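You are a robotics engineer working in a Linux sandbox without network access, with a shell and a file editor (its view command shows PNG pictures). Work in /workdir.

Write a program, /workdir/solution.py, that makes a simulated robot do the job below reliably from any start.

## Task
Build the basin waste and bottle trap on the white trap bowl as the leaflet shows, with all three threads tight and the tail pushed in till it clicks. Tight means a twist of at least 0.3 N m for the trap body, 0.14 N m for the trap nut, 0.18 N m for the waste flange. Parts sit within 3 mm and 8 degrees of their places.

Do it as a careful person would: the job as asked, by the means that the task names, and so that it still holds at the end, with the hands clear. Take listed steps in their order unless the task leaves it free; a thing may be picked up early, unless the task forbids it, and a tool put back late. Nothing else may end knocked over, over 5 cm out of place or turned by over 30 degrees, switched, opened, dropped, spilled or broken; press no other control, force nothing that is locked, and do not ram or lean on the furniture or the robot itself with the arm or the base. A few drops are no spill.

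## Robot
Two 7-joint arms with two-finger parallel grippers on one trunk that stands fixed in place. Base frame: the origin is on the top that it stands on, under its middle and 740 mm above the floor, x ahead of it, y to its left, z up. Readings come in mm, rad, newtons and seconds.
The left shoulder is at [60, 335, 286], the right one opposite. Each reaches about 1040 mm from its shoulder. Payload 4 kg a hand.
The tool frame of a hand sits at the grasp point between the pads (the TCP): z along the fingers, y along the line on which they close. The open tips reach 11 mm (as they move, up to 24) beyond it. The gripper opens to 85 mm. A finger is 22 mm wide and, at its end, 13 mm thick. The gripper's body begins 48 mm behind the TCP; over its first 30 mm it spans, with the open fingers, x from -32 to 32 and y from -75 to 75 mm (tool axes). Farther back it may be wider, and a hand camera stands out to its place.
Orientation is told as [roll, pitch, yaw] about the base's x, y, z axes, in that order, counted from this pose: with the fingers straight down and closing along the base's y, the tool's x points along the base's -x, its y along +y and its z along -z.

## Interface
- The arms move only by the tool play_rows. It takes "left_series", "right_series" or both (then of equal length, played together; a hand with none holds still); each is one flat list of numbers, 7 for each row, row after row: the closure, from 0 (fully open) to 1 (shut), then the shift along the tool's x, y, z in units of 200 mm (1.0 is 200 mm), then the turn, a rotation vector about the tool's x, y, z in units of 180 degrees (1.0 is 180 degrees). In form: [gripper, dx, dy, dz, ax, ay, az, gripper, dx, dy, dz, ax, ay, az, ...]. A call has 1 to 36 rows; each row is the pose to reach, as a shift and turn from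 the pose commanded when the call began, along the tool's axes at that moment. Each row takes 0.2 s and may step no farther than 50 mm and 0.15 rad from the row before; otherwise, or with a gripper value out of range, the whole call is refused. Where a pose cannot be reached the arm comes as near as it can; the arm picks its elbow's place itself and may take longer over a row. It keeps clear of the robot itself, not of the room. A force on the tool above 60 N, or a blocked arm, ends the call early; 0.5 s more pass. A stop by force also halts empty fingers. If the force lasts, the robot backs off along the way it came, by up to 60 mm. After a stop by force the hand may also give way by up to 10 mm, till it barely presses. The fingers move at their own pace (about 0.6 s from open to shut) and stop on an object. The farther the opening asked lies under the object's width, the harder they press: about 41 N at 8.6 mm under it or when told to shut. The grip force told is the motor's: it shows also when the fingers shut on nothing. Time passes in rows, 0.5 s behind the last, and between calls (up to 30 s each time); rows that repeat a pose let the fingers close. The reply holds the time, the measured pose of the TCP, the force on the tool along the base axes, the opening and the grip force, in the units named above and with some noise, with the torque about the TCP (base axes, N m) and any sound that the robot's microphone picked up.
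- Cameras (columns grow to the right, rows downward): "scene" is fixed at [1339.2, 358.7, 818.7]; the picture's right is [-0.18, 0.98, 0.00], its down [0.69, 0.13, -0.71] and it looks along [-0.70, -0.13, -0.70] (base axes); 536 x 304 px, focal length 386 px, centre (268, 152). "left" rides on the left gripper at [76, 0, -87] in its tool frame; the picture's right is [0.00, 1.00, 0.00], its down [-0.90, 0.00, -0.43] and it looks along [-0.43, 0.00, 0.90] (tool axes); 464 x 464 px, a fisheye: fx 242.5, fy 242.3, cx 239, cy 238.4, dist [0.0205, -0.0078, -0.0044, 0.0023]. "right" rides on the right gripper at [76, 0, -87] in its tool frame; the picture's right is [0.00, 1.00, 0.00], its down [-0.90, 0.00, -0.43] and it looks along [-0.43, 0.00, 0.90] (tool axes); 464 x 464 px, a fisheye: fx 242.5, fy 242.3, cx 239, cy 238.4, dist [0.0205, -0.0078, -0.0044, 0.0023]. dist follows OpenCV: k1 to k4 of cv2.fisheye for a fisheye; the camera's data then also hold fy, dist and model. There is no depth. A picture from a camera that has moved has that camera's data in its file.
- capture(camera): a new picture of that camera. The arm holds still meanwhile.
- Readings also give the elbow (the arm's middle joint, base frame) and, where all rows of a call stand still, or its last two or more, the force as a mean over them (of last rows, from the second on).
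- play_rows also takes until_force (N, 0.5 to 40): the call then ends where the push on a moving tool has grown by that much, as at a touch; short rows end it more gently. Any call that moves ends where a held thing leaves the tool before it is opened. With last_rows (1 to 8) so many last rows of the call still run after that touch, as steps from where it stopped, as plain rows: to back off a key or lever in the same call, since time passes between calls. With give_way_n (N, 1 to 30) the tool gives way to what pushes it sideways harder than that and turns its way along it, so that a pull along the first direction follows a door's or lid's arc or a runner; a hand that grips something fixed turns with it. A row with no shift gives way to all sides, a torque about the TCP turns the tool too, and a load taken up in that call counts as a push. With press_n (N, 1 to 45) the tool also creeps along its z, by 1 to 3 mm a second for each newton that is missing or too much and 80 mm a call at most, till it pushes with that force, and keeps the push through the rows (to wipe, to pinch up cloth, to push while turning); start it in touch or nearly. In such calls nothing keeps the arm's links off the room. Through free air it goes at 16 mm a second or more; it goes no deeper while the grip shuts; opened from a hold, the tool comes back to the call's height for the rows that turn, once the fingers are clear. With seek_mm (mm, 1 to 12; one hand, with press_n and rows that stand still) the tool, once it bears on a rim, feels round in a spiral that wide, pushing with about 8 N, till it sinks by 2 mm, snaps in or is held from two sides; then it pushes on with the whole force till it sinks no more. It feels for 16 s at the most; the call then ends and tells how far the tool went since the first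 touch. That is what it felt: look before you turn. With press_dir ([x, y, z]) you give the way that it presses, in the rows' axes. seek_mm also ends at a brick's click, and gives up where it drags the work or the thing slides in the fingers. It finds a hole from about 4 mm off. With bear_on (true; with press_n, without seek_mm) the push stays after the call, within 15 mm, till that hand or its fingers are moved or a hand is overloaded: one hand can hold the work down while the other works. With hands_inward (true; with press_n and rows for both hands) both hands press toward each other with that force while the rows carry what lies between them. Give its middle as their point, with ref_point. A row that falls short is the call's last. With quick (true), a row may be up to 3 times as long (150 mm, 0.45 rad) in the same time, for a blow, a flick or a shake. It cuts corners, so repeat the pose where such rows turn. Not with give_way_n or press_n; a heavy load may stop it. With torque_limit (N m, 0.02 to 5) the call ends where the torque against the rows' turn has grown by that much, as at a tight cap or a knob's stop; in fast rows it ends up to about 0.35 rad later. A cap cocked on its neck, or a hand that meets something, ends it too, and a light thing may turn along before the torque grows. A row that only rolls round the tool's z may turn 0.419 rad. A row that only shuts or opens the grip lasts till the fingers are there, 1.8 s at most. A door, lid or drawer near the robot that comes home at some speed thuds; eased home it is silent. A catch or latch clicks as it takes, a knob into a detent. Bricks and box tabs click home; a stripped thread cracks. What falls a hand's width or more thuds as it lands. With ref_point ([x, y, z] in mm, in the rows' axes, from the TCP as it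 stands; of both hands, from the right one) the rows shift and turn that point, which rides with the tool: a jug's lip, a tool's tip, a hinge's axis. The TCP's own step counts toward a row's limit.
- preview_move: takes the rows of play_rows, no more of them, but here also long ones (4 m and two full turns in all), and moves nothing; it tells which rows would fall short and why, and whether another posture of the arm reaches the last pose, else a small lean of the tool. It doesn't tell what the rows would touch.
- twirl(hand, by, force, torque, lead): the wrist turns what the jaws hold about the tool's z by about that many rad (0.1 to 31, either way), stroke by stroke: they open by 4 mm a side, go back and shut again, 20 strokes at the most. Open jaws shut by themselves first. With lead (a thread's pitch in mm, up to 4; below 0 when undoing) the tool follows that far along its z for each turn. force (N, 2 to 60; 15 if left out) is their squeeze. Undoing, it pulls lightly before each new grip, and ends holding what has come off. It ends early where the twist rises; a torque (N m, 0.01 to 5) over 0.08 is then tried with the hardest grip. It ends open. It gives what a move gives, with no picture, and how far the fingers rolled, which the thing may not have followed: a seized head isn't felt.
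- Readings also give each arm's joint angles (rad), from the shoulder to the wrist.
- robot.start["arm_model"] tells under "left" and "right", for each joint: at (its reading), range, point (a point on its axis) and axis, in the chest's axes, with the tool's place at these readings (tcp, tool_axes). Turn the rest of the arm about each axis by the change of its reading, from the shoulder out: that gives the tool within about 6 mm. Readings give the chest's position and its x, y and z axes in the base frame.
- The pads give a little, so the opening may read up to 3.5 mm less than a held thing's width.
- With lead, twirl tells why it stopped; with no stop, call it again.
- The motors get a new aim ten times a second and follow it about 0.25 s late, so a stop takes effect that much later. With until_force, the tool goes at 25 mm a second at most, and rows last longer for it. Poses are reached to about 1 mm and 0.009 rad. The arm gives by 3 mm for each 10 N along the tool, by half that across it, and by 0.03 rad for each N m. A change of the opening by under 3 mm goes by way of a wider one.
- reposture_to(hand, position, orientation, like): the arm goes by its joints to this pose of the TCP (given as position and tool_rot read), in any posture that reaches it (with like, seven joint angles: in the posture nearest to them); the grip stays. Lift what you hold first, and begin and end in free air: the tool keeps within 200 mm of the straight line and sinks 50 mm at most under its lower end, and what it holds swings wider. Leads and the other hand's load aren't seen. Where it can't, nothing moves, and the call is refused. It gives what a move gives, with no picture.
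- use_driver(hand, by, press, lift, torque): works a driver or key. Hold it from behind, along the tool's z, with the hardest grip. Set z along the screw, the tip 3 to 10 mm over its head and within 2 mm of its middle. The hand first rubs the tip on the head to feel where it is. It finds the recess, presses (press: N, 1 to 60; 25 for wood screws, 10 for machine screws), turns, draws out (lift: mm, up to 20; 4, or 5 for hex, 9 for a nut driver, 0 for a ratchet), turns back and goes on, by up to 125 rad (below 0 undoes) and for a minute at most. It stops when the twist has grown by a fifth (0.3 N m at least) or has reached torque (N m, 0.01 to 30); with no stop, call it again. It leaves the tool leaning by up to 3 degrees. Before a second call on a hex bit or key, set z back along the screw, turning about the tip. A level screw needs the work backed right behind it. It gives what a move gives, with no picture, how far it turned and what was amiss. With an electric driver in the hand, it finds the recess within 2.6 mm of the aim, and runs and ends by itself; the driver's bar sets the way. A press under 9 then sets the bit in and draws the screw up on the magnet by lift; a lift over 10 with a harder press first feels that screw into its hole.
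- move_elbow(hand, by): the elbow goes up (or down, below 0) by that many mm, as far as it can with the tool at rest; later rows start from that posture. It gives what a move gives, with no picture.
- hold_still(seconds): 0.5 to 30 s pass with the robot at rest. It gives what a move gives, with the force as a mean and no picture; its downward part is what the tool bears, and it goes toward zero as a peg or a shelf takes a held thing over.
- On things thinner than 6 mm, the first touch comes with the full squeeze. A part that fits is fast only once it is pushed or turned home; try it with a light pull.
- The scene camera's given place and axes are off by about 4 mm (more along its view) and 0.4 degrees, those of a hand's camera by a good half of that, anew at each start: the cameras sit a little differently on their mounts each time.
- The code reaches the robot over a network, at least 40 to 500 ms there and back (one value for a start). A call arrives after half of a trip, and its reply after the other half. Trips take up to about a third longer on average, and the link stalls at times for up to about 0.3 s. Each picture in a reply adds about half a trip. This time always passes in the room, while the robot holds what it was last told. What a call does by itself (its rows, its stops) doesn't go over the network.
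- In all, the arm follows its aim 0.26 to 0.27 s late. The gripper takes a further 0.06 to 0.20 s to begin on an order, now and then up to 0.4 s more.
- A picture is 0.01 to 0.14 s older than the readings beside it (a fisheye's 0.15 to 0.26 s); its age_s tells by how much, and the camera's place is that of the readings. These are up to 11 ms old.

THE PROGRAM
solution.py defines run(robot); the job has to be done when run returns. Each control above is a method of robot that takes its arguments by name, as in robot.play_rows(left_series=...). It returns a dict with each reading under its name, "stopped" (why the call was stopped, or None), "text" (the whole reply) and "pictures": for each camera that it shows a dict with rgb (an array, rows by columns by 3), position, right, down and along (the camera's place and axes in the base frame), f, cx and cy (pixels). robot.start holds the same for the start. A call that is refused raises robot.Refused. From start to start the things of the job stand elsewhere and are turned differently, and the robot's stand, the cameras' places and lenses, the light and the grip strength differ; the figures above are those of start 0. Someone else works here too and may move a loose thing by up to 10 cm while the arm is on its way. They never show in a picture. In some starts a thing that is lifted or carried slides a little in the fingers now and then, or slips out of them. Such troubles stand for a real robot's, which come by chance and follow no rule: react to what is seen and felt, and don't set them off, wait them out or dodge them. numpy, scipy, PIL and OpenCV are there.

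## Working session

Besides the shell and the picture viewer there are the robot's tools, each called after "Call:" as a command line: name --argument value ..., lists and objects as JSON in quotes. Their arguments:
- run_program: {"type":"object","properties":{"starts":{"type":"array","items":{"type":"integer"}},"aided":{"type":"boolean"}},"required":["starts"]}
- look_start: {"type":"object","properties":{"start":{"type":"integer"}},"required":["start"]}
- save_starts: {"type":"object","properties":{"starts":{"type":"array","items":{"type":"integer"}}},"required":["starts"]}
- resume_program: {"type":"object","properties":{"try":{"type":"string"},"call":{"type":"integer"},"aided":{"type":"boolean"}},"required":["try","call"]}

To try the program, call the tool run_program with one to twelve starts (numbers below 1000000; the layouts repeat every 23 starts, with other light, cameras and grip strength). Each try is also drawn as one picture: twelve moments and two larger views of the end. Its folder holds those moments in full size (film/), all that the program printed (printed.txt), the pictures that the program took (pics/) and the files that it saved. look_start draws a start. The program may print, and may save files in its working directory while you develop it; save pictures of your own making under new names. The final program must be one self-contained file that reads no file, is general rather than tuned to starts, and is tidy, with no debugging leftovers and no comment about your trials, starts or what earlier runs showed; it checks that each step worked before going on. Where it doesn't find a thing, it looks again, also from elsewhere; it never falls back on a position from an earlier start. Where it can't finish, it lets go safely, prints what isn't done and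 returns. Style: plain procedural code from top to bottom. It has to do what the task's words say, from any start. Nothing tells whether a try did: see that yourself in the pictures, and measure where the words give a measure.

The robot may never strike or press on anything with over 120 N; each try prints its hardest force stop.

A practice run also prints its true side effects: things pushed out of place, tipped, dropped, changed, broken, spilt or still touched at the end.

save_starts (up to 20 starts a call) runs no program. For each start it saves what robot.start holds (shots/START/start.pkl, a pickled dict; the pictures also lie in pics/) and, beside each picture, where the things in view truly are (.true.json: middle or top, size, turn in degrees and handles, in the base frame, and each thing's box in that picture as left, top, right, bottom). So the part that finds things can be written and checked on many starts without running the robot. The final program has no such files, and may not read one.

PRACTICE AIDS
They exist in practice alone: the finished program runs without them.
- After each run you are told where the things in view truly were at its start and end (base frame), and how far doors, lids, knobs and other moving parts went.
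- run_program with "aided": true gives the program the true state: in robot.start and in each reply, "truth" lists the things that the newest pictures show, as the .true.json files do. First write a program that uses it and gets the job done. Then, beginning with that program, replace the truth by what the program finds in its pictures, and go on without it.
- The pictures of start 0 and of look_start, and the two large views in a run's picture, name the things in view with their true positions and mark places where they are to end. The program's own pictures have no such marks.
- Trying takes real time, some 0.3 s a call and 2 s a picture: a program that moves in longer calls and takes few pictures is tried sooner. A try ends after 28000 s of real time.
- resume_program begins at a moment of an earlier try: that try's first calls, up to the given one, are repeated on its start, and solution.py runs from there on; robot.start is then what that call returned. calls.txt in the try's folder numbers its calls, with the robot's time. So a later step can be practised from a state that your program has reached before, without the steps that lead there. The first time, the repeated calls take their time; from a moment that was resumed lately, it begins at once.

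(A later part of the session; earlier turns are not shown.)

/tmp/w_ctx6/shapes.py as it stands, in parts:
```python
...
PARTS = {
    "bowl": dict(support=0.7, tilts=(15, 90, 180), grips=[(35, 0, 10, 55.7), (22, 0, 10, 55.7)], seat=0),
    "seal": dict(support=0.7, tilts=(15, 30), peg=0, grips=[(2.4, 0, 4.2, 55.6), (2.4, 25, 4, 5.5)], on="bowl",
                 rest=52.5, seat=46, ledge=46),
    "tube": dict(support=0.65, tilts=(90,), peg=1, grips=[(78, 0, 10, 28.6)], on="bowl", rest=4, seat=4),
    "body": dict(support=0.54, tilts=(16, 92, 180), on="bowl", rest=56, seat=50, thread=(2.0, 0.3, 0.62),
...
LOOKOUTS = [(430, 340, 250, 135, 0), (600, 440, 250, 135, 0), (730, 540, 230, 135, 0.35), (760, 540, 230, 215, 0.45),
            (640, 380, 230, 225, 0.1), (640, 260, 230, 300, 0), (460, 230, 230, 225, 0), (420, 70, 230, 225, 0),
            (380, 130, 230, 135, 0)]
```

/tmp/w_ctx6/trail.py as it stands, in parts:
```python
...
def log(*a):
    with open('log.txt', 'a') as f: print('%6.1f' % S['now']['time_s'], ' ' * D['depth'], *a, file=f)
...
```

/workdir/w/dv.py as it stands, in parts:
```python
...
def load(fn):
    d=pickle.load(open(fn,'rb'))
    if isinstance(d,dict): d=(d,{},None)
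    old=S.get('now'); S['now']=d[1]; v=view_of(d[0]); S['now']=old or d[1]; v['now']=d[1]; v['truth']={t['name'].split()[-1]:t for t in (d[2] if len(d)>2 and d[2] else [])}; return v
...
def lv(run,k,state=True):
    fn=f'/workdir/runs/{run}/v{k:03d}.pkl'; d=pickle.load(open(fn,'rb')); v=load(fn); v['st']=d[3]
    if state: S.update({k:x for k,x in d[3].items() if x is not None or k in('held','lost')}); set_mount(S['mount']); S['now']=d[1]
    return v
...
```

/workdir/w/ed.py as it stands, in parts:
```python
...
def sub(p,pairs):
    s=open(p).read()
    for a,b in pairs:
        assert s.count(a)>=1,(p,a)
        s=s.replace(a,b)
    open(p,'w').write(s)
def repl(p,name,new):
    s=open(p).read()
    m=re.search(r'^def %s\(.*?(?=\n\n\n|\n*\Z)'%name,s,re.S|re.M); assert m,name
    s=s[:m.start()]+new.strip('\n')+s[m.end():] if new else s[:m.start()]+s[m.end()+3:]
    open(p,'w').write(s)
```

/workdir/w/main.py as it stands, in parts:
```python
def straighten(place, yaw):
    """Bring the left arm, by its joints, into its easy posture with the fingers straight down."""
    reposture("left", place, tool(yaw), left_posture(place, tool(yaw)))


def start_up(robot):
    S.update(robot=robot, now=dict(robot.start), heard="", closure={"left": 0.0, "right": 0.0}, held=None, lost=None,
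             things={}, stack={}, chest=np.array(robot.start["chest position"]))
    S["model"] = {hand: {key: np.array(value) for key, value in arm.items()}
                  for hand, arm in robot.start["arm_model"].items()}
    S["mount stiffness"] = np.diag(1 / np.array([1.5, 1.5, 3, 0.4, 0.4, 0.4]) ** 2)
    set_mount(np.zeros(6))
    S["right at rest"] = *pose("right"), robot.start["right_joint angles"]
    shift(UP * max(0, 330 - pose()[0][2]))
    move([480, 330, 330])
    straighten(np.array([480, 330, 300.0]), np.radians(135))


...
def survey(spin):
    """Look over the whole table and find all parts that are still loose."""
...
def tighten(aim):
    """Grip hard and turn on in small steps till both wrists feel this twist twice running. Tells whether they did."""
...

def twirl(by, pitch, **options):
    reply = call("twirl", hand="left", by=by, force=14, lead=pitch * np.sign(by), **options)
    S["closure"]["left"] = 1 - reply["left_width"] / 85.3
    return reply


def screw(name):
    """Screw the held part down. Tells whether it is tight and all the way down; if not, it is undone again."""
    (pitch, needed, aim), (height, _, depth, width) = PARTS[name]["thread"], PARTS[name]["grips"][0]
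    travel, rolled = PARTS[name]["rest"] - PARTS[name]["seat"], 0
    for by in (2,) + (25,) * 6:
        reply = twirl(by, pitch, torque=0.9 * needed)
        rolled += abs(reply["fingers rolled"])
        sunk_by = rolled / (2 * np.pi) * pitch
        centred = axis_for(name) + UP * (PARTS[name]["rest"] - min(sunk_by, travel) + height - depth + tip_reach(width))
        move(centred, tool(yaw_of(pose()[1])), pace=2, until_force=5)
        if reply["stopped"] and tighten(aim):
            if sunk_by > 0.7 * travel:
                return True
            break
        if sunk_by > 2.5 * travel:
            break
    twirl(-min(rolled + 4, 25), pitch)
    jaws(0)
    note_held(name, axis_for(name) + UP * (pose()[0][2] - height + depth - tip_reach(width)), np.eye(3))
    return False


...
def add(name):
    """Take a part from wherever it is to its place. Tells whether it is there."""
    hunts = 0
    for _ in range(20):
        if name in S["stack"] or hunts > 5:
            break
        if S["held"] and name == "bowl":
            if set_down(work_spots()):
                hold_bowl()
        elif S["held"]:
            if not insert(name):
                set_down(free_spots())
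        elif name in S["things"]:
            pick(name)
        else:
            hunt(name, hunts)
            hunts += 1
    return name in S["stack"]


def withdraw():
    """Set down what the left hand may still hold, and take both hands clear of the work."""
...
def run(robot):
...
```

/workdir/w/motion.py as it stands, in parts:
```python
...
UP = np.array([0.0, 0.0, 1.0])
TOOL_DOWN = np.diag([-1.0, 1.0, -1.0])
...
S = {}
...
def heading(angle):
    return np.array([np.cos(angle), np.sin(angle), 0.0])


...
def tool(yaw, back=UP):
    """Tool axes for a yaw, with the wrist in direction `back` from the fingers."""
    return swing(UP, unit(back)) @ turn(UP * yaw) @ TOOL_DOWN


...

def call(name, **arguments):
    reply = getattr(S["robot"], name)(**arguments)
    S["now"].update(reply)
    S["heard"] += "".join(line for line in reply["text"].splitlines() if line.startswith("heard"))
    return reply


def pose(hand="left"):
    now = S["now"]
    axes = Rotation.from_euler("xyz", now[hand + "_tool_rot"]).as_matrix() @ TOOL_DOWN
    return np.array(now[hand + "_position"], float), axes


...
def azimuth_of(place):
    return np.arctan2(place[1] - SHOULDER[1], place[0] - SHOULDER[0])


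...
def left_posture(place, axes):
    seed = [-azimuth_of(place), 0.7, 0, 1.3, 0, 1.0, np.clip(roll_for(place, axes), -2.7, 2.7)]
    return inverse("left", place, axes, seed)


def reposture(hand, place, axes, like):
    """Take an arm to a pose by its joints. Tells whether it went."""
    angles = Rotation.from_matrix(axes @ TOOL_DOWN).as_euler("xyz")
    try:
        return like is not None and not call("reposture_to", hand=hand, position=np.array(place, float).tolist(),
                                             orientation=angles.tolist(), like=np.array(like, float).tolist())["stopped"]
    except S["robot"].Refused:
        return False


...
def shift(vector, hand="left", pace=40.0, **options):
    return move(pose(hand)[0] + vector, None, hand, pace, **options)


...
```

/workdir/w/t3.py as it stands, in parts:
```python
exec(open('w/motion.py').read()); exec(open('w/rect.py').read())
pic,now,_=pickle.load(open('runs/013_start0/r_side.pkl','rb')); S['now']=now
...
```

```bash
cd /workdir; cat w/trail.py; cat w/t46.py; cat w/ev.py; cat w/lg.sh; grep -n "^def " w/vision.py w/search.py
```

```text
# ---------------- development trailer ----------------
import pickle, time, traceback
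np.set_printoptions(precision=2, suppress=True, linewidth=250)
D = dict(n=0, T={}, depth=0, calls=0)
def log(*a):
    with open('log.txt', 'a') as f: print('%6.1f' % S['now']['time_s'], ' ' * D['depth'], *a, file=f)
def ps(p): return '[%.1f %.1f %.1f]' % tuple(p)
def pz(f, R): return ps(f) + ('' if abs(R[2, 2]) > .9999 else ' T%.1f@%.0f' % (np.degrees(tilt_of(R)), np.degrees(np.arctan2(R[1, 2], R[0, 2]))))
def tfoot(n):
    t = D['T'].get(n)
    if not t: return ''
    c = np.array(t['centre'], float) - (n == 'body') * 11 * heading(np.radians(t['yaw']))
    return ' TRUE [%.0f %.0f] z%s T%s' % (c[0], c[1], t['foot_top_z'], t['tilt'])
_call = call
def call(name, **a):
    r = _call(name, **a); D['calls'] += 1
    extra = [l for l in r['text'].split('\n') if not l.startswith(('time_s', 'left_', 'right_', 'chest', 'left joints', 'right joints'))]
    h = 'right' if 'right_series' in a or a.get('hand') == 'right' else 'left'
    if extra or name != 'play_rows' or D.get('verbose'):
        log('  >', name, {k: v for k, v in a.items() if k not in ('left_series', 'right_series', 'position', 'orientation', 'like', 'press_dir')}, h, r[h + '_position'], 'F', r[h + '_force'], 'Mz', r['left_wrist_torque'][2], r['right_wrist_torque'][2], 'w', r[h + '_width'], 'j', np.round(r[h + '_joint angles'], 1)[[2, 6]],
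            '|'.join(extra).replace("; the commanded pose now lies on the row's line, as far along as the tool got", '').replace('the force on the tool changed by as much as was asked', 'touch'), '#%d' % D['calls'])
    return r
def look():
    rest(); r = S['robot'].capture(camera='left'); D['calls'] += 1; pic = r['pictures']['left']
    D['T'] = {t['name'].split()[-1]: t for t in r.get('truth') or []}
    st = {k: S.get(k) for k in ('things', 'stack', 'held', 'mount', 'board', 'leaflet', 'edge', 'green', 'closure', 'lost')}
    pickle.dump((pic, {k: v for k, v in S['now'].items() if k not in ('pictures', 'arm_model', 'truth')}, r.get('truth'), st), open('v%03d.pkl' % D['n'], 'wb'))
    if D.get('in') != 'survey': log('  look v%03d' % D['n'], ps(pose()[0]), 'yaw %.0f lean %.0f' % (np.degrees(yaw_of(pose()[1])), np.degrees(np.arccos(min(1, -pose()[1][2, 2])))), '#%d' % D['calls'])
    D['n'] += 1
    return view_of(pic)
def wrapped(fname, after=None, show=True):
    f = globals()[fname]
    def g(*a, **k):
        if show: log(fname, *[x for x in a if isinstance(x, (str, int, float))], '#%d' % D['calls'])
        D['depth'] += 1; old = D.get('in'); D['in'] = fname if show else old; t = time.process_time()
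        try: r = f(*a, **k)
        finally: D['depth'] -= 1; D['in'] = old
        D['cpu'] = time.process_time() - t
        if after: after(r, *a)
        return r
    globals()[fname] = g
def a_search(r, names, *a):
    log('search', r, 'cpu %.0f' % D['cpu'], 'mount', S['mount'], ' | '.join(n + ' ' + (pz(*S['things'][n]) if n in S['things'] else 'MISSING') for n in names))
def a_confirm(r, n, views): log('confirm', n, r, 'm %.2f/%.2f' % (D['refit'], D['merit']), pz(*S['things'][n]) if r else '', tfoot(n))
def a_grasp(r, n): log('grasp', n, r and (ps(r[0]), 'yaw %.0f lean %.0f w %.0f' % (np.degrees(yaw_of(r[1])), np.degrees(np.arccos(min(1, -r[1][2, 2]))), r[2])))
def hs():
    if not S['held']: return 'EMPTY'
    n, f, o = S['held']; return 'held %s pitch %.1f w %.1f world %s' % (ps(f), np.degrees(np.arctan2(o[0, 2], -o[2, 2])), S['now']['left_width'], pz(*held_pose()))
def a_slid(r):
    D['merits'] = D['merits'] or [0]
    log('slid', r, hs(), tfoot(S['held'][0]), 'm %.2f' % max(D['merits'] + [0]))
def a_merit(r, n, f, R, *a):
    D['merit'] = r; D.setdefault('merits', []).append(r); D.setdefault('fits', []).append((f, R))
def a_check(r, n, *a):
    log('check', n, 'SEATED ' + ps(S['stack'][n][0]) if n in S['stack'] else 'LOOSE ' + pz(*S['things'][n]) if n in S['things'] else 'MISSING', 'flat m %.2f' % D['merits'][-1], 'alt m %.2f' % max(D['merits'][:-1] + [0]), pz(*D['fits'][int(np.argmax(D['merits'][:-1] + [0]))]), tfoot(n))
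def fresh(fname):
    f = globals()[fname]
    def g(*a, **k):
        D['merits'] = []; D['fits'] = []; return f(*a, **k)
    globals()[fname] = g
def verbose(fname):
    f = globals()[fname]
    def g(*a, **k):
        D['verbose'] = True
        try: return f(*a, **k)
        finally: D['verbose'] = False
    globals()[fname] = g
wrapped('merit', a_merit, False); wrapped('refit', lambda r, *a: D.update(refit=r[0]), False)
wrapped('search', a_search, False); wrapped('confirm', a_confirm, False); wrapped('best_grasp', a_grasp, False)
fresh('slid'); wrapped('slid', a_slid, False); fresh('check_stack'); wrapped('check_stack', a_check, False)
wrapped('go', lambda r, p, R: r or log('GO FAILED', ps(p), 'at', ps(pose()[0])), False)
wrapped('landing', lambda r, *a: log('landing', r and (ps(r[0]), 'lean %.0f' % np.degrees(np.arccos(min(1, -r[1][2, 2]))))), False)
wrapped('pick', lambda r, n: log('picked', hs())); wrapped('lower', lambda r, n: log('lowered', r, hs(), S['heard']), False)
verbose('tighten'); wrapped('screw', lambda r, n: log('screwed', r), False)
wrapped('hold_bowl', lambda r: log('bowl', S['stack'].get('bowl', [None])[0], tfoot('bowl'), 'right', pose('right')[0], S['now']['right_width']))
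wrapped('survey', lambda r, *a: (log('surveyed', r, 'mount', S['mount']), pickle.dump(S.get('table'), open('table.pkl', 'wb'))))
for _n in ('hunt', 'set_down', 'insert', 'add', 'withdraw'): wrapped(_n)
_run = run
def run(robot):
    if os.path.exists('log.txt'): os.remove('log.txt')
    globals().get('variant', lambda r: 0)(robot)
    try: _run(robot)
    except Exception:
        log('CRASH', traceback.format_exc()); print('CRASH', traceback.format_exc()[-600:])
    log('END', list(S['stack']))
import os
# random lying parts: grasp -> landing -> path feasibility by tracking IK
exec(open('w/dv.py').read())
def track(path,q):
    lim=np.array(S['model']['left']['range'])+[.02,-.02]; worst=0; wr=1e9
    for p,R in path:
        for _ in range(6):
            f,r,J=forward('left',q); e=np.r_[(p-f)/300,turn_of(R@r.T)]
            free=np.ones(7)
            for _ in range(2):
                Jf=J*free; st=Jf.T@np.linalg.solve(Jf@Jf.T+1e-4*np.eye(6),e); free*=((q+st>lim[:,0])&(q+st<lim[:,1]))
            q=np.clip(q+st,lim[:,0],lim[:,1])
        worst=max(worst,np.linalg.norm(e)); wr=min(wr,(p-R[:,2]*310)[0])
    return q,worst,wr
def setpose(p,R,q):
    S['now']=dict(S['now'],left_position=list(p),left_tool_rot=list(Rotation.from_matrix(R@TOOL_DOWN).as_euler('xyz'))); S['now']['left_joint angles']=list(q)
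REC=[]
def follow(path,hand='left',**o):
    q,w,wr=track(path,np.array(S['now']['left_joint angles'])); REC.append((w,wr,len(path),max(rows_between(a,b,49) for a,b in zip([pose()]+path,path)))); setpose(*path[-1],q); return True
run=sys.argv[1]; rng=np.random.default_rng(int(sys.argv[2])); L=looks(run); S['table']=pickle.load(open(f'runs/{run}/table.pkl','rb'))
if __name__=='__main__':
  for it in range(int(sys.argv[3])):
    name=rng.choice(sys.argv[4:]); k=[k for k,n,_ in L if n==name][0]; lv(run,k); S['held']=None; S['closure']=dict(left=0,right=1); S['things'].pop(name,None); REC.clear()
    while 1:
        c=np.array([rng.uniform(290,650),rng.uniform(0,330),0]); tilt=np.radians({'tail':82,'basket':82}.get(name,90)); a=rng.uniform(-np.pi,np.pi)
        own=swing(UP,heading(a)*np.sin(tilt)+UP*np.cos(tilt))
        if name=='body': own=np.stack([np.cross(UP,own[:,2])*rng.choice([-1,1]),UP*0,own[:,2]],1); own[:,1]=np.cross(own[:,2],own[:,0])
        foot=c+UP*(standing_height(name,tilt)+ground(c))-middle(name,0,own); P=foot+bulk(name)@own.T
        if from_edge(c)>30 and (P[:,2]-ground(P)).min()>-1 and cKDTree(obstacles()).query(P)[0].min()>3 and can_rest(name,foot,own): break
    S['things'][name]=foot,own; t0=time.time(); g=best_grasp(name); s='%s (%.0f,%.0f) @%4.0f '%(name,c[0],c[1],np.degrees(a))
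    if not g: print(s,'NO GRASP'); continue
    go(standoff(name,*g[:2]),g[1]); move(g[0],g[1]); S['now']['left_width']=g[2]; note_held(name,*S['things'].pop(name)); shift(30*unit(UP-g[1][:,2]))
    pitch=np.degrees(np.arccos(-S['held'][2][2,2])); s+='lean %.0f pitch %.0f '%(np.degrees(np.arccos(-g[1][2,2])),pitch)
    f=landing(work_spots() if name=='bowl' else free_spots())
    if not f: print(s,'NO LANDING'); continue
    go(f[0]+UP*25,f[1]); s+='-> (%.0f,%.0f) rest tilt %.0f'%(f[0][0],f[0][1],np.degrees(tilt_of(held_pose()[1])))
    S['held']=None; go(np.array([480.0, 300, 300]), tool(np.pi))
    print(s,'err',' '.join('%.2f'%r[0] for r in REC),'wx %.0f'%min(r[1] for r in REC),'step %.2f'%max(r[3] for r in REC),'j3 %.1f'%S['now']['left_joint angles'][2],'t%.0f'%(time.time()-t0))
import re,sys,glob
for d in sorted(glob.glob(f'/workdir/runs/{sys.argv[1]}_start*'),key=lambda d:int(d.split('start')[1])):
    out=[];cur=None;last=None;tp=0
    for l in open(d+'/log.txt'):
        t=float(l[:6]) if re.match(r' *\d+\.\d ',l) else 0
        m=re.search(r' add (\w+)',l)
        if m: cur=m[1]
        m=re.search(r'(picked|slid \w+) held \[(\S+) \S+ (\S+)\] pitch (\S+) w (\S+)',l)
        if m:
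            v=[float(m[i]) for i in (2,3,4)]
            if m[1]=='picked': tp=t
            elif (v[1]-last[1]>1.2 or abs(v[0]-last[0])>2 or abs(v[2]-last[2])>3 or v[1]-last[1]<-4): out.append(f'{cur} moved x{v[0]-last[0]:+.1f} z{v[1]-last[1]:+.1f} p{v[2]-last[2]:+.0f}')
            last=v
        if 'left the tool' in l: out.append(f'{cur} LOST@{t:.0f}(+{t-tp:.0f}s z{re.search(r"left .[^,]*,[^,]*, ([0-9]+)",l)[1]})')
        if 'seek_mm' in l: out.append(f'{cur} seek')
        if 'lowered False' in l: out.append(f'{cur} notlow')
        if 'screwed False' in l: out.append(f'{cur} notscrewed')
        if re.search(r'check \w+ (LOOSE|MISSING)',l): out.append(f'{cur} '+re.search(r'LOOSE|MISSING',l)[0])
        if re.search(r'confirm \w+ False',l): out.append(f'{cur} unconf')
        if 'crack' in l: out.append(f'{cur} CRACK')
        if 'CRASH' in l: out.append('CRASH')
        if re.search(r' set_down',l) and cur!='bowl': out.append(f'{cur} setdown')
    o=[]
    for x in out:
        if o and o[-1][0]==x: o[-1][1]+=1
        else: o.append([x,1])
    print(d.split('start')[1],'; '.join(x+(f'*{n}' if n>1 else '') for x,n in o)[:int(sys.argv[2]) if len(sys.argv)>2 else 420])
#!/bin/bash
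# lg.sh run from to : compact log
sed -n "/$2/,/$3/p" /workdir/runs/$1/log.txt | grep -v -e 'look v' -e '^ *[0-9.]* *pick ' -e 'reposture_to' -e '^ *[0-9.]* *insert ' -e '^ *[0-9.]* *set_down' | sed -e 's/  */ /g' -e "s/play_rows //" -e "s/stopped in //" -e "s/(left hand)//" | uniq -f1 | cut -c1-${W:-200} | head -${N:-40}
w/vision.py:8:def hand_boxes(width):
w/vision.py:19:def behind_hand(rays, width):
w/vision.py:28:def view_of(picture):
w/vision.py:48:def look():
w/vision.py:53:def eye_of(view):
w/vision.py:57:def project(view, points):
w/vision.py:66:def set_mount(mount):
w/vision.py:71:def sample(image, pixels):
w/vision.py:79:def in_sight(view, points):
w/vision.py:86:def pieces(name, foot, axes):
w/vision.py:95:def extent(name):
w/vision.py:99:def middle(name, foot, axes):
w/vision.py:104:def section(name):
w/vision.py:112:def hidden(eye, points, solids):
w/vision.py:125:def contours(name, foot, axes, eye, spacing):
w/vision.py:156:def seen_from(name, azimuth, elevation, distance, spacing):
w/vision.py:165:def board_edges():
w/vision.py:179:def outline(view, name, foot, axes, spacing=2.5):
w/vision.py:193:def in_plain_sight(view, points):
w/vision.py:203:def visible_outline(view, name, foot, axes):
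w/vision.py:209:def image_motion(view, points, tangents):
w/vision.py:218:def find_edges(view, pixels, normals, reach):
w/vision.py:237:def equations(name, foot, axes, views, reach):
w/vision.py:255:def with_prior(name, start, foot, axes, freedom, matrix, vector):
w/vision.py:263:def stepped(name, foot, axes, step):
w/vision.py:268:def fit(name, foot, axes, views, freedom, reaches=FINE):
w/vision.py:277:def calibrate(sightings, reaches, trust):
w/vision.py:299:def support(name, foot, axes, views):
w/search.py:9:def tint(colours, channel, other):
w/search.py:13:def greenness(colours):
w/search.py:17:def table_map(views, height=0.0):
w/search.py:29:def find_table_edge(table):
w/search.py:40:def find_rectangle(table, half, yaws):
w/search.py:53:def find_furniture(views):
w/search.py:69:def beyond_board(points):
w/search.py:73:def beyond_leaflet(points):
w/search.py:77:def from_edge(points):
w/search.py:81:def peg_place(index):
w/search.py:85:def ground(points, margin=0.0):
w/search.py:96:def bulk(name):
w/search.py:108:def has_colour(name, colours):
w/search.py:120:def colour_share(name, foot, axes, views):
w/search.py:126:def nearest_views(views, place, count):
w/search.py:134:def erase(views, name, foot, axes):
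w/search.py:143:def likely_places(name, views, around, radius):
w/search.py:161:def standing_height(name, tilt):
w/search.py:166:def attitudes(name, tilts):
w/search.py:175:def scan(name, middles, axes, views):
w/search.py:189:def tilt_of(axes):
w/search.py:193:def is_flat(axes):
w/search.py:197:def can_rest(name, foot, axes):
w/search.py:207:def merit(name, foot, axes, views):
w/search.py:213:def refined(name, foot, axes, views, coarse=()):
w/search.py:221:def offers(name, views, around, radius, tilts):
w/search.py:250:def known():
w/search.py:254:def overlaps(name, foot, axes):
w/search.py:265:def search(names, views, around=SHOULDER, radius=950, doubt=0.55):
w/search.py:287:def refit(name, views):
```

```bash
cd /workdir; cat w/dv.py; python3 - <<'E'
import glob,pickle,numpy as np
for d in sorted(glob.glob('runs/023_start*'))+sorted(glob.glob('runs/022_start7[14]')):
    js=[]
    for f in sorted(glob.glob(d+'/v*.pkl'))[::3]:
        js.append(pickle.load(open(f,'rb'))[1]['left_joint angles'])
    js=np.array(js); print(d[-7:],len(js),'j3',js[:,2].min().round(1),js[:,2].max().round(1),'j5',js[:,4].min().round(1),js[:,4].max().round(1),'j7',js[:,6].min().round(1),js[:,6].max().round(1))
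E
```

```text
import pickle,glob,json,sys,time,os
os.environ['OMP_NUM_THREADS']=os.environ['OPENBLAS_NUM_THREADS']='1'
from PIL import Image
for f in ('motion','shapes','vision','search','plan','main'):
    if os.path.exists(f'/workdir/w/{f}.py'): exec(compile(open(f'/workdir/w/{f}.py').read(),f'/workdir/w/{f}.py','exec'))
cv2.setNumThreads(1)
np.set_printoptions(precision=2,suppress=True,linewidth=200)
set_mount(np.zeros(6)); S['mount stiffness']=np.diag(1/np.array([1.5,1.5,3,.4,.4,.4])**2); S.update(stack={},things={},held=None,heard='')
_d=pickle.load(open('/workdir/shots/0/start.pkl','rb')); S['chest']=np.array(_d['chest position']); S['model']={h:{k:np.array(v) for k,v in _d['arm_model'][h].items()} for h in('left','right')}
NAMES='bowl seal tube body washer nut tail gasket flange basket cover'.split()
def load(fn):
    d=pickle.load(open(fn,'rb'))
    if isinstance(d,dict): d=(d,{},None)
    old=S.get('now'); S['now']=d[1]; v=view_of(d[0]); S['now']=old or d[1]; v['now']=d[1]; v['truth']={t['name'].split()[-1]:t for t in (d[2] if len(d)>2 and d[2] else [])}; return v
def crop(v,c,half=40,N=330,things=(),others=()):
    c=np.array(c,float); px=project(v,c); eye=eye_of(v); s=half/np.linalg.norm(c-eye)*v['f']*1.05; k=N/(2*s)
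    M=np.array([[k,0,N/2-k*px[0]],[0,k,N/2-k*px[1]]]); im=cv2.warpAffine(v['rgb'],M,(N,N),flags=cv2.INTER_CUBIC)
    for t in things:
        P,T,W,_=visible_outline(v,*t)
        for p,w in zip(project(v,P),W): cv2.circle(im,tuple(np.round((M@[*p,1])*16).astype(int)),14,(255,0,255) if w==1 else (0,200,0),-1,cv2.LINE_AA,4)
    return im
def sheet(ims,n,fn='/workdir/w/a.png'):
    ims=list(ims)
    while len(ims)%n: ims.append(ims[0]*0)
    Image.fromarray(np.vstack([np.hstack(ims[i:i+n]) for i in range(0,len(ims),n)])).save(fn)
def truth(s):
    T={}
    for c in('scene','left','right'):
        for t in json.load(open(f'/workdir/shots/{s%23}/pics/000_{c}.true.json'))['things']: T[t['name'].split()[-1]]=t
    if 'board' not in T: T['board']=dict(centre=[553,350,16],yaw=46,size=[330,235,31],tilt=0,foot_top_z=[0,31])
    return T
def tpose(n,t):
    R=turn(UP*np.radians(t['yaw'])); c=np.array(t['centre'],float)
    f=c-UP*t['size'][2]/2-(n=='body')*11*R[:,0]-(n=='leaflet')*96.5*R[:,1]
    if not t['tilt']: f[2]=t['foot_top_z'][0]
    return f,R
def lv(run,k,state=True):
    fn=f'/workdir/runs/{run}/v{k:03d}.pkl'; d=pickle.load(open(fn,'rb')); v=load(fn); v['st']=d[3]
    if state: S.update({k:x for k,x in d[3].items() if x is not None or k in('held','lost')}); set_mount(S['mount']); S['now']=d[1]
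    return v
def looks(run):
    import re
    out=[]; cur=None
    for l in open(f'/workdir/runs/{run}/log.txt'):
        m=re.search(r' add (\w+)',l)
        if m: cur=m[1]
        m=re.search(r'look v(\d+)',l)
        if m: out.append([int(m[1]),cur,None])
        m=re.search(r' (confirm|slid|check|bowl) ',l[:30]+' ')
        if m and 'add' not in l and 'pick' not in l and 'grasp' not in l:
            for o in out[::-1]:
                if o[2]: break
                o[2]=m[1]
    return out
def recal(run):
    """calibrate from the survey as the program would; returns mount"""
    fn=f'/tmp/mount_{run}.pkl'
    if os.path.exists(fn): return pickle.load(open(fn,'rb'))
    sv=[lv(run,k) for k in range(9)]; lv(run,9)
    flat=[(n,f,a,nearest_views(sv,f,5),FLAT) for n,f,a in known() if is_flat(a)]
    calibrate([('board',*S['board'],sv,FLAT)]+flat,(4,3,2.5,2,2)); pickle.dump(S['mount'],open(fn,'wb')); return S['mount']
start83 24 j3 -0.2 0.7 j5 -0.5 0.2 j7 -2.1 0.8
start84 28 j3 -0.5 1.3 j5 -0.6 0.5 j7 -2.2 1.6
start85 6 j3 -0.5 0.6 j5 -2.0 -0.0 j7 -1.2 2.9
start86 19 j3 -1.9 1.0 j5 -0.6 1.2 j7 -2.7 0.8
start87 26 j3 -0.6 0.8 j5 -0.6 0.5 j7 -2.1 1.6
start88 23 j3 -0.5 1.0 j5 -0.6 0.3 j7 -2.0 0.8
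start89 12 j3 -0.0 0.9 j5 -0.6 0.0 j7 -1.6 0.8
start90 25 j3 -0.4 1.0 j5 -0.6 0.2 j7 -2.1 0.9
start91 27 j3 -0.4 0.8 j5 -0.5 0.4 j7 -2.0 1.6
start92 23 j3 -0.4 0.8 j5 -0.4 0.4 j7 -2.0 1.4
start71 28 j3 -0.8 0.9 j5 -0.5 0.7 j7 -2.2 1.6
start74 19 j3 -0.0 1.0 j5 -0.6 0.0 j7 -1.9 1.6
```

```bash
cd /workdir; cat > /tmp/e1.py <<'E'
exec(open('w/ed.py').read())
repl('w/motion.py','call','''def call(name, **arguments):
    """Work a control and note its readings. A call that is refused counts as one that was stopped."""
    try:
        reply = getattr(S["robot"], name)(**arguments)
    except S["robot"].Refused as refusal:
        return {"stopped": str(refusal)}
    S["now"].update(reply)
    S["heard"] += "".join(line for line in reply["text"].splitlines() if line.startswith("heard"))
    return reply
''')
repl('w/motion.py','reposture','''def reposture(hand, place, axes, like):
    """Take an arm to a pose by its joints. Tells whether it went."""
    angles = Rotation.from_matrix(axes @ TOOL_DOWN).as_euler("xyz")
    return like is not None and not call("reposture_to", hand=hand, position=np.array(place, float).tolist(),
                                         orientation=angles.tolist(), like=np.array(like, float).tolist())["stopped"]
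''')
repl('w/main.py','twirl','''def twirl(by, pitch, **options):
    """Turn the held part along its thread. Tells how far it went and whether something stopped it."""
    reply = call("twirl", hand="left", by=by, force=14, lead=pitch * np.sign(by), **options)
    S["closure"]["left"] = 1 - S["now"]["left_width"] / 85.3
    return abs(reply.get("fingers rolled", 0)), reply["stopped"]
''')
sub('w/main.py',[('''        reply = twirl(by, pitch, torque=0.9 * needed)
        rolled += abs(reply["fingers rolled"])
''','''        turned, stopped = twirl(by, pitch, torque=0.9 * needed)
        rolled += turned
'''),('if reply["stopped"] and tighten(aim):','if stopped and tighten(aim):'),
('''def start_up(robot):''','''def unwind():
    """Raise the empty left hand over all else and straighten the arm there."""
    shift(UP * max(0, 330 - pose()[0][2]), until_force=12)
    if pose()[0][2] > 250:
        straighten(np.array([480, 330, 330.0]), np.radians(135))


def start_up(robot):'''),
('''        if S["held"] and name == "bowl":
''','''        if not S["held"] and np.abs(S["now"]["left_joint angles"])[[2, 4]].max() > 1.4:
            unwind()
        if S["held"] and name == "bowl":
''')])
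repl('w/main.py','run','''def run(robot):
    start_up(robot)
    if any(survey(spin) for spin in (0, 0.4, -0.4)):
        for name in PARTS:
            if not add(name):
                break
    withdraw()
    missing = [name for name in PARTS if name not in S["stack"]]
    print("Not done, still to be fitted: " + ", ".join(missing) if missing else "The trap is built.")
''')
sub('w/trail.py',[("    extra = [l for l","    if 'text' not in r:\n        log('REFUSED', name, r['stopped']); return r\n    extra = [l for l"),("for _n in ('hunt',","for _n in ('unwind', 'hunt',")])
sub('w/ev.py',[("        if 'CRASH' in l:","        if 'REFUSED' in l: out.append(f'{cur} REFUSED')\n        if 'GO FAILED' in l: out.append(f'{cur} gofail')\n        if ' unwind' in l: out.append(f'{cur} unwind')\n        if 'leant' in l or 'other arm' in l: out.append(f'{cur} LEANT')\n        if 'CRASH' in l:")])
E
python3 /tmp/e1.py; cat > /tmp/t.py <<'E'
exec(open('w/dv.py').read())
lv('023_start83',12)
S['closure']=dict(left=0,right=0)
for spin in (0,.4,-.4,.8):
    out=[]
    for *place,yaw,lean in LOOKOUTS:
        axes=tool(np.radians(yaw)+spin,UP*np.cos(lean)-heading(azimuth_of(place))*np.sin(lean))
        q=left_posture(np.array(place,float),axes); out.append('None' if q is None else '%.1f'%q[6])
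    print(spin,out)
print(left_posture(np.array([480,330,330.]),tool(np.radians(135))))
E
python3 /tmp/t.py; w/build.sh
```

```text
0 ['0.8', '1.0', '1.1', '-0.3', '-0.7', '-2.2', '-1.0', '-1.4', '0.2']
0.4 ['0.4', '0.6', '0.7', '-0.7', '-1.1', '-2.6', '-1.4', '-1.8', '-0.2']
-0.4 ['1.2', '1.4', '1.5', '0.1', '-0.3', '-1.8', '-0.6', '-1.0', '0.6']
0.8 ['0.0', '0.2', '0.3', '-1.1', '-1.5', '-2.9', '-1.8', '-2.2', '-0.6']
[-0.01  0.27 -0.01  1.47  0.    1.4   0.79]
1625 ../solution.py
```

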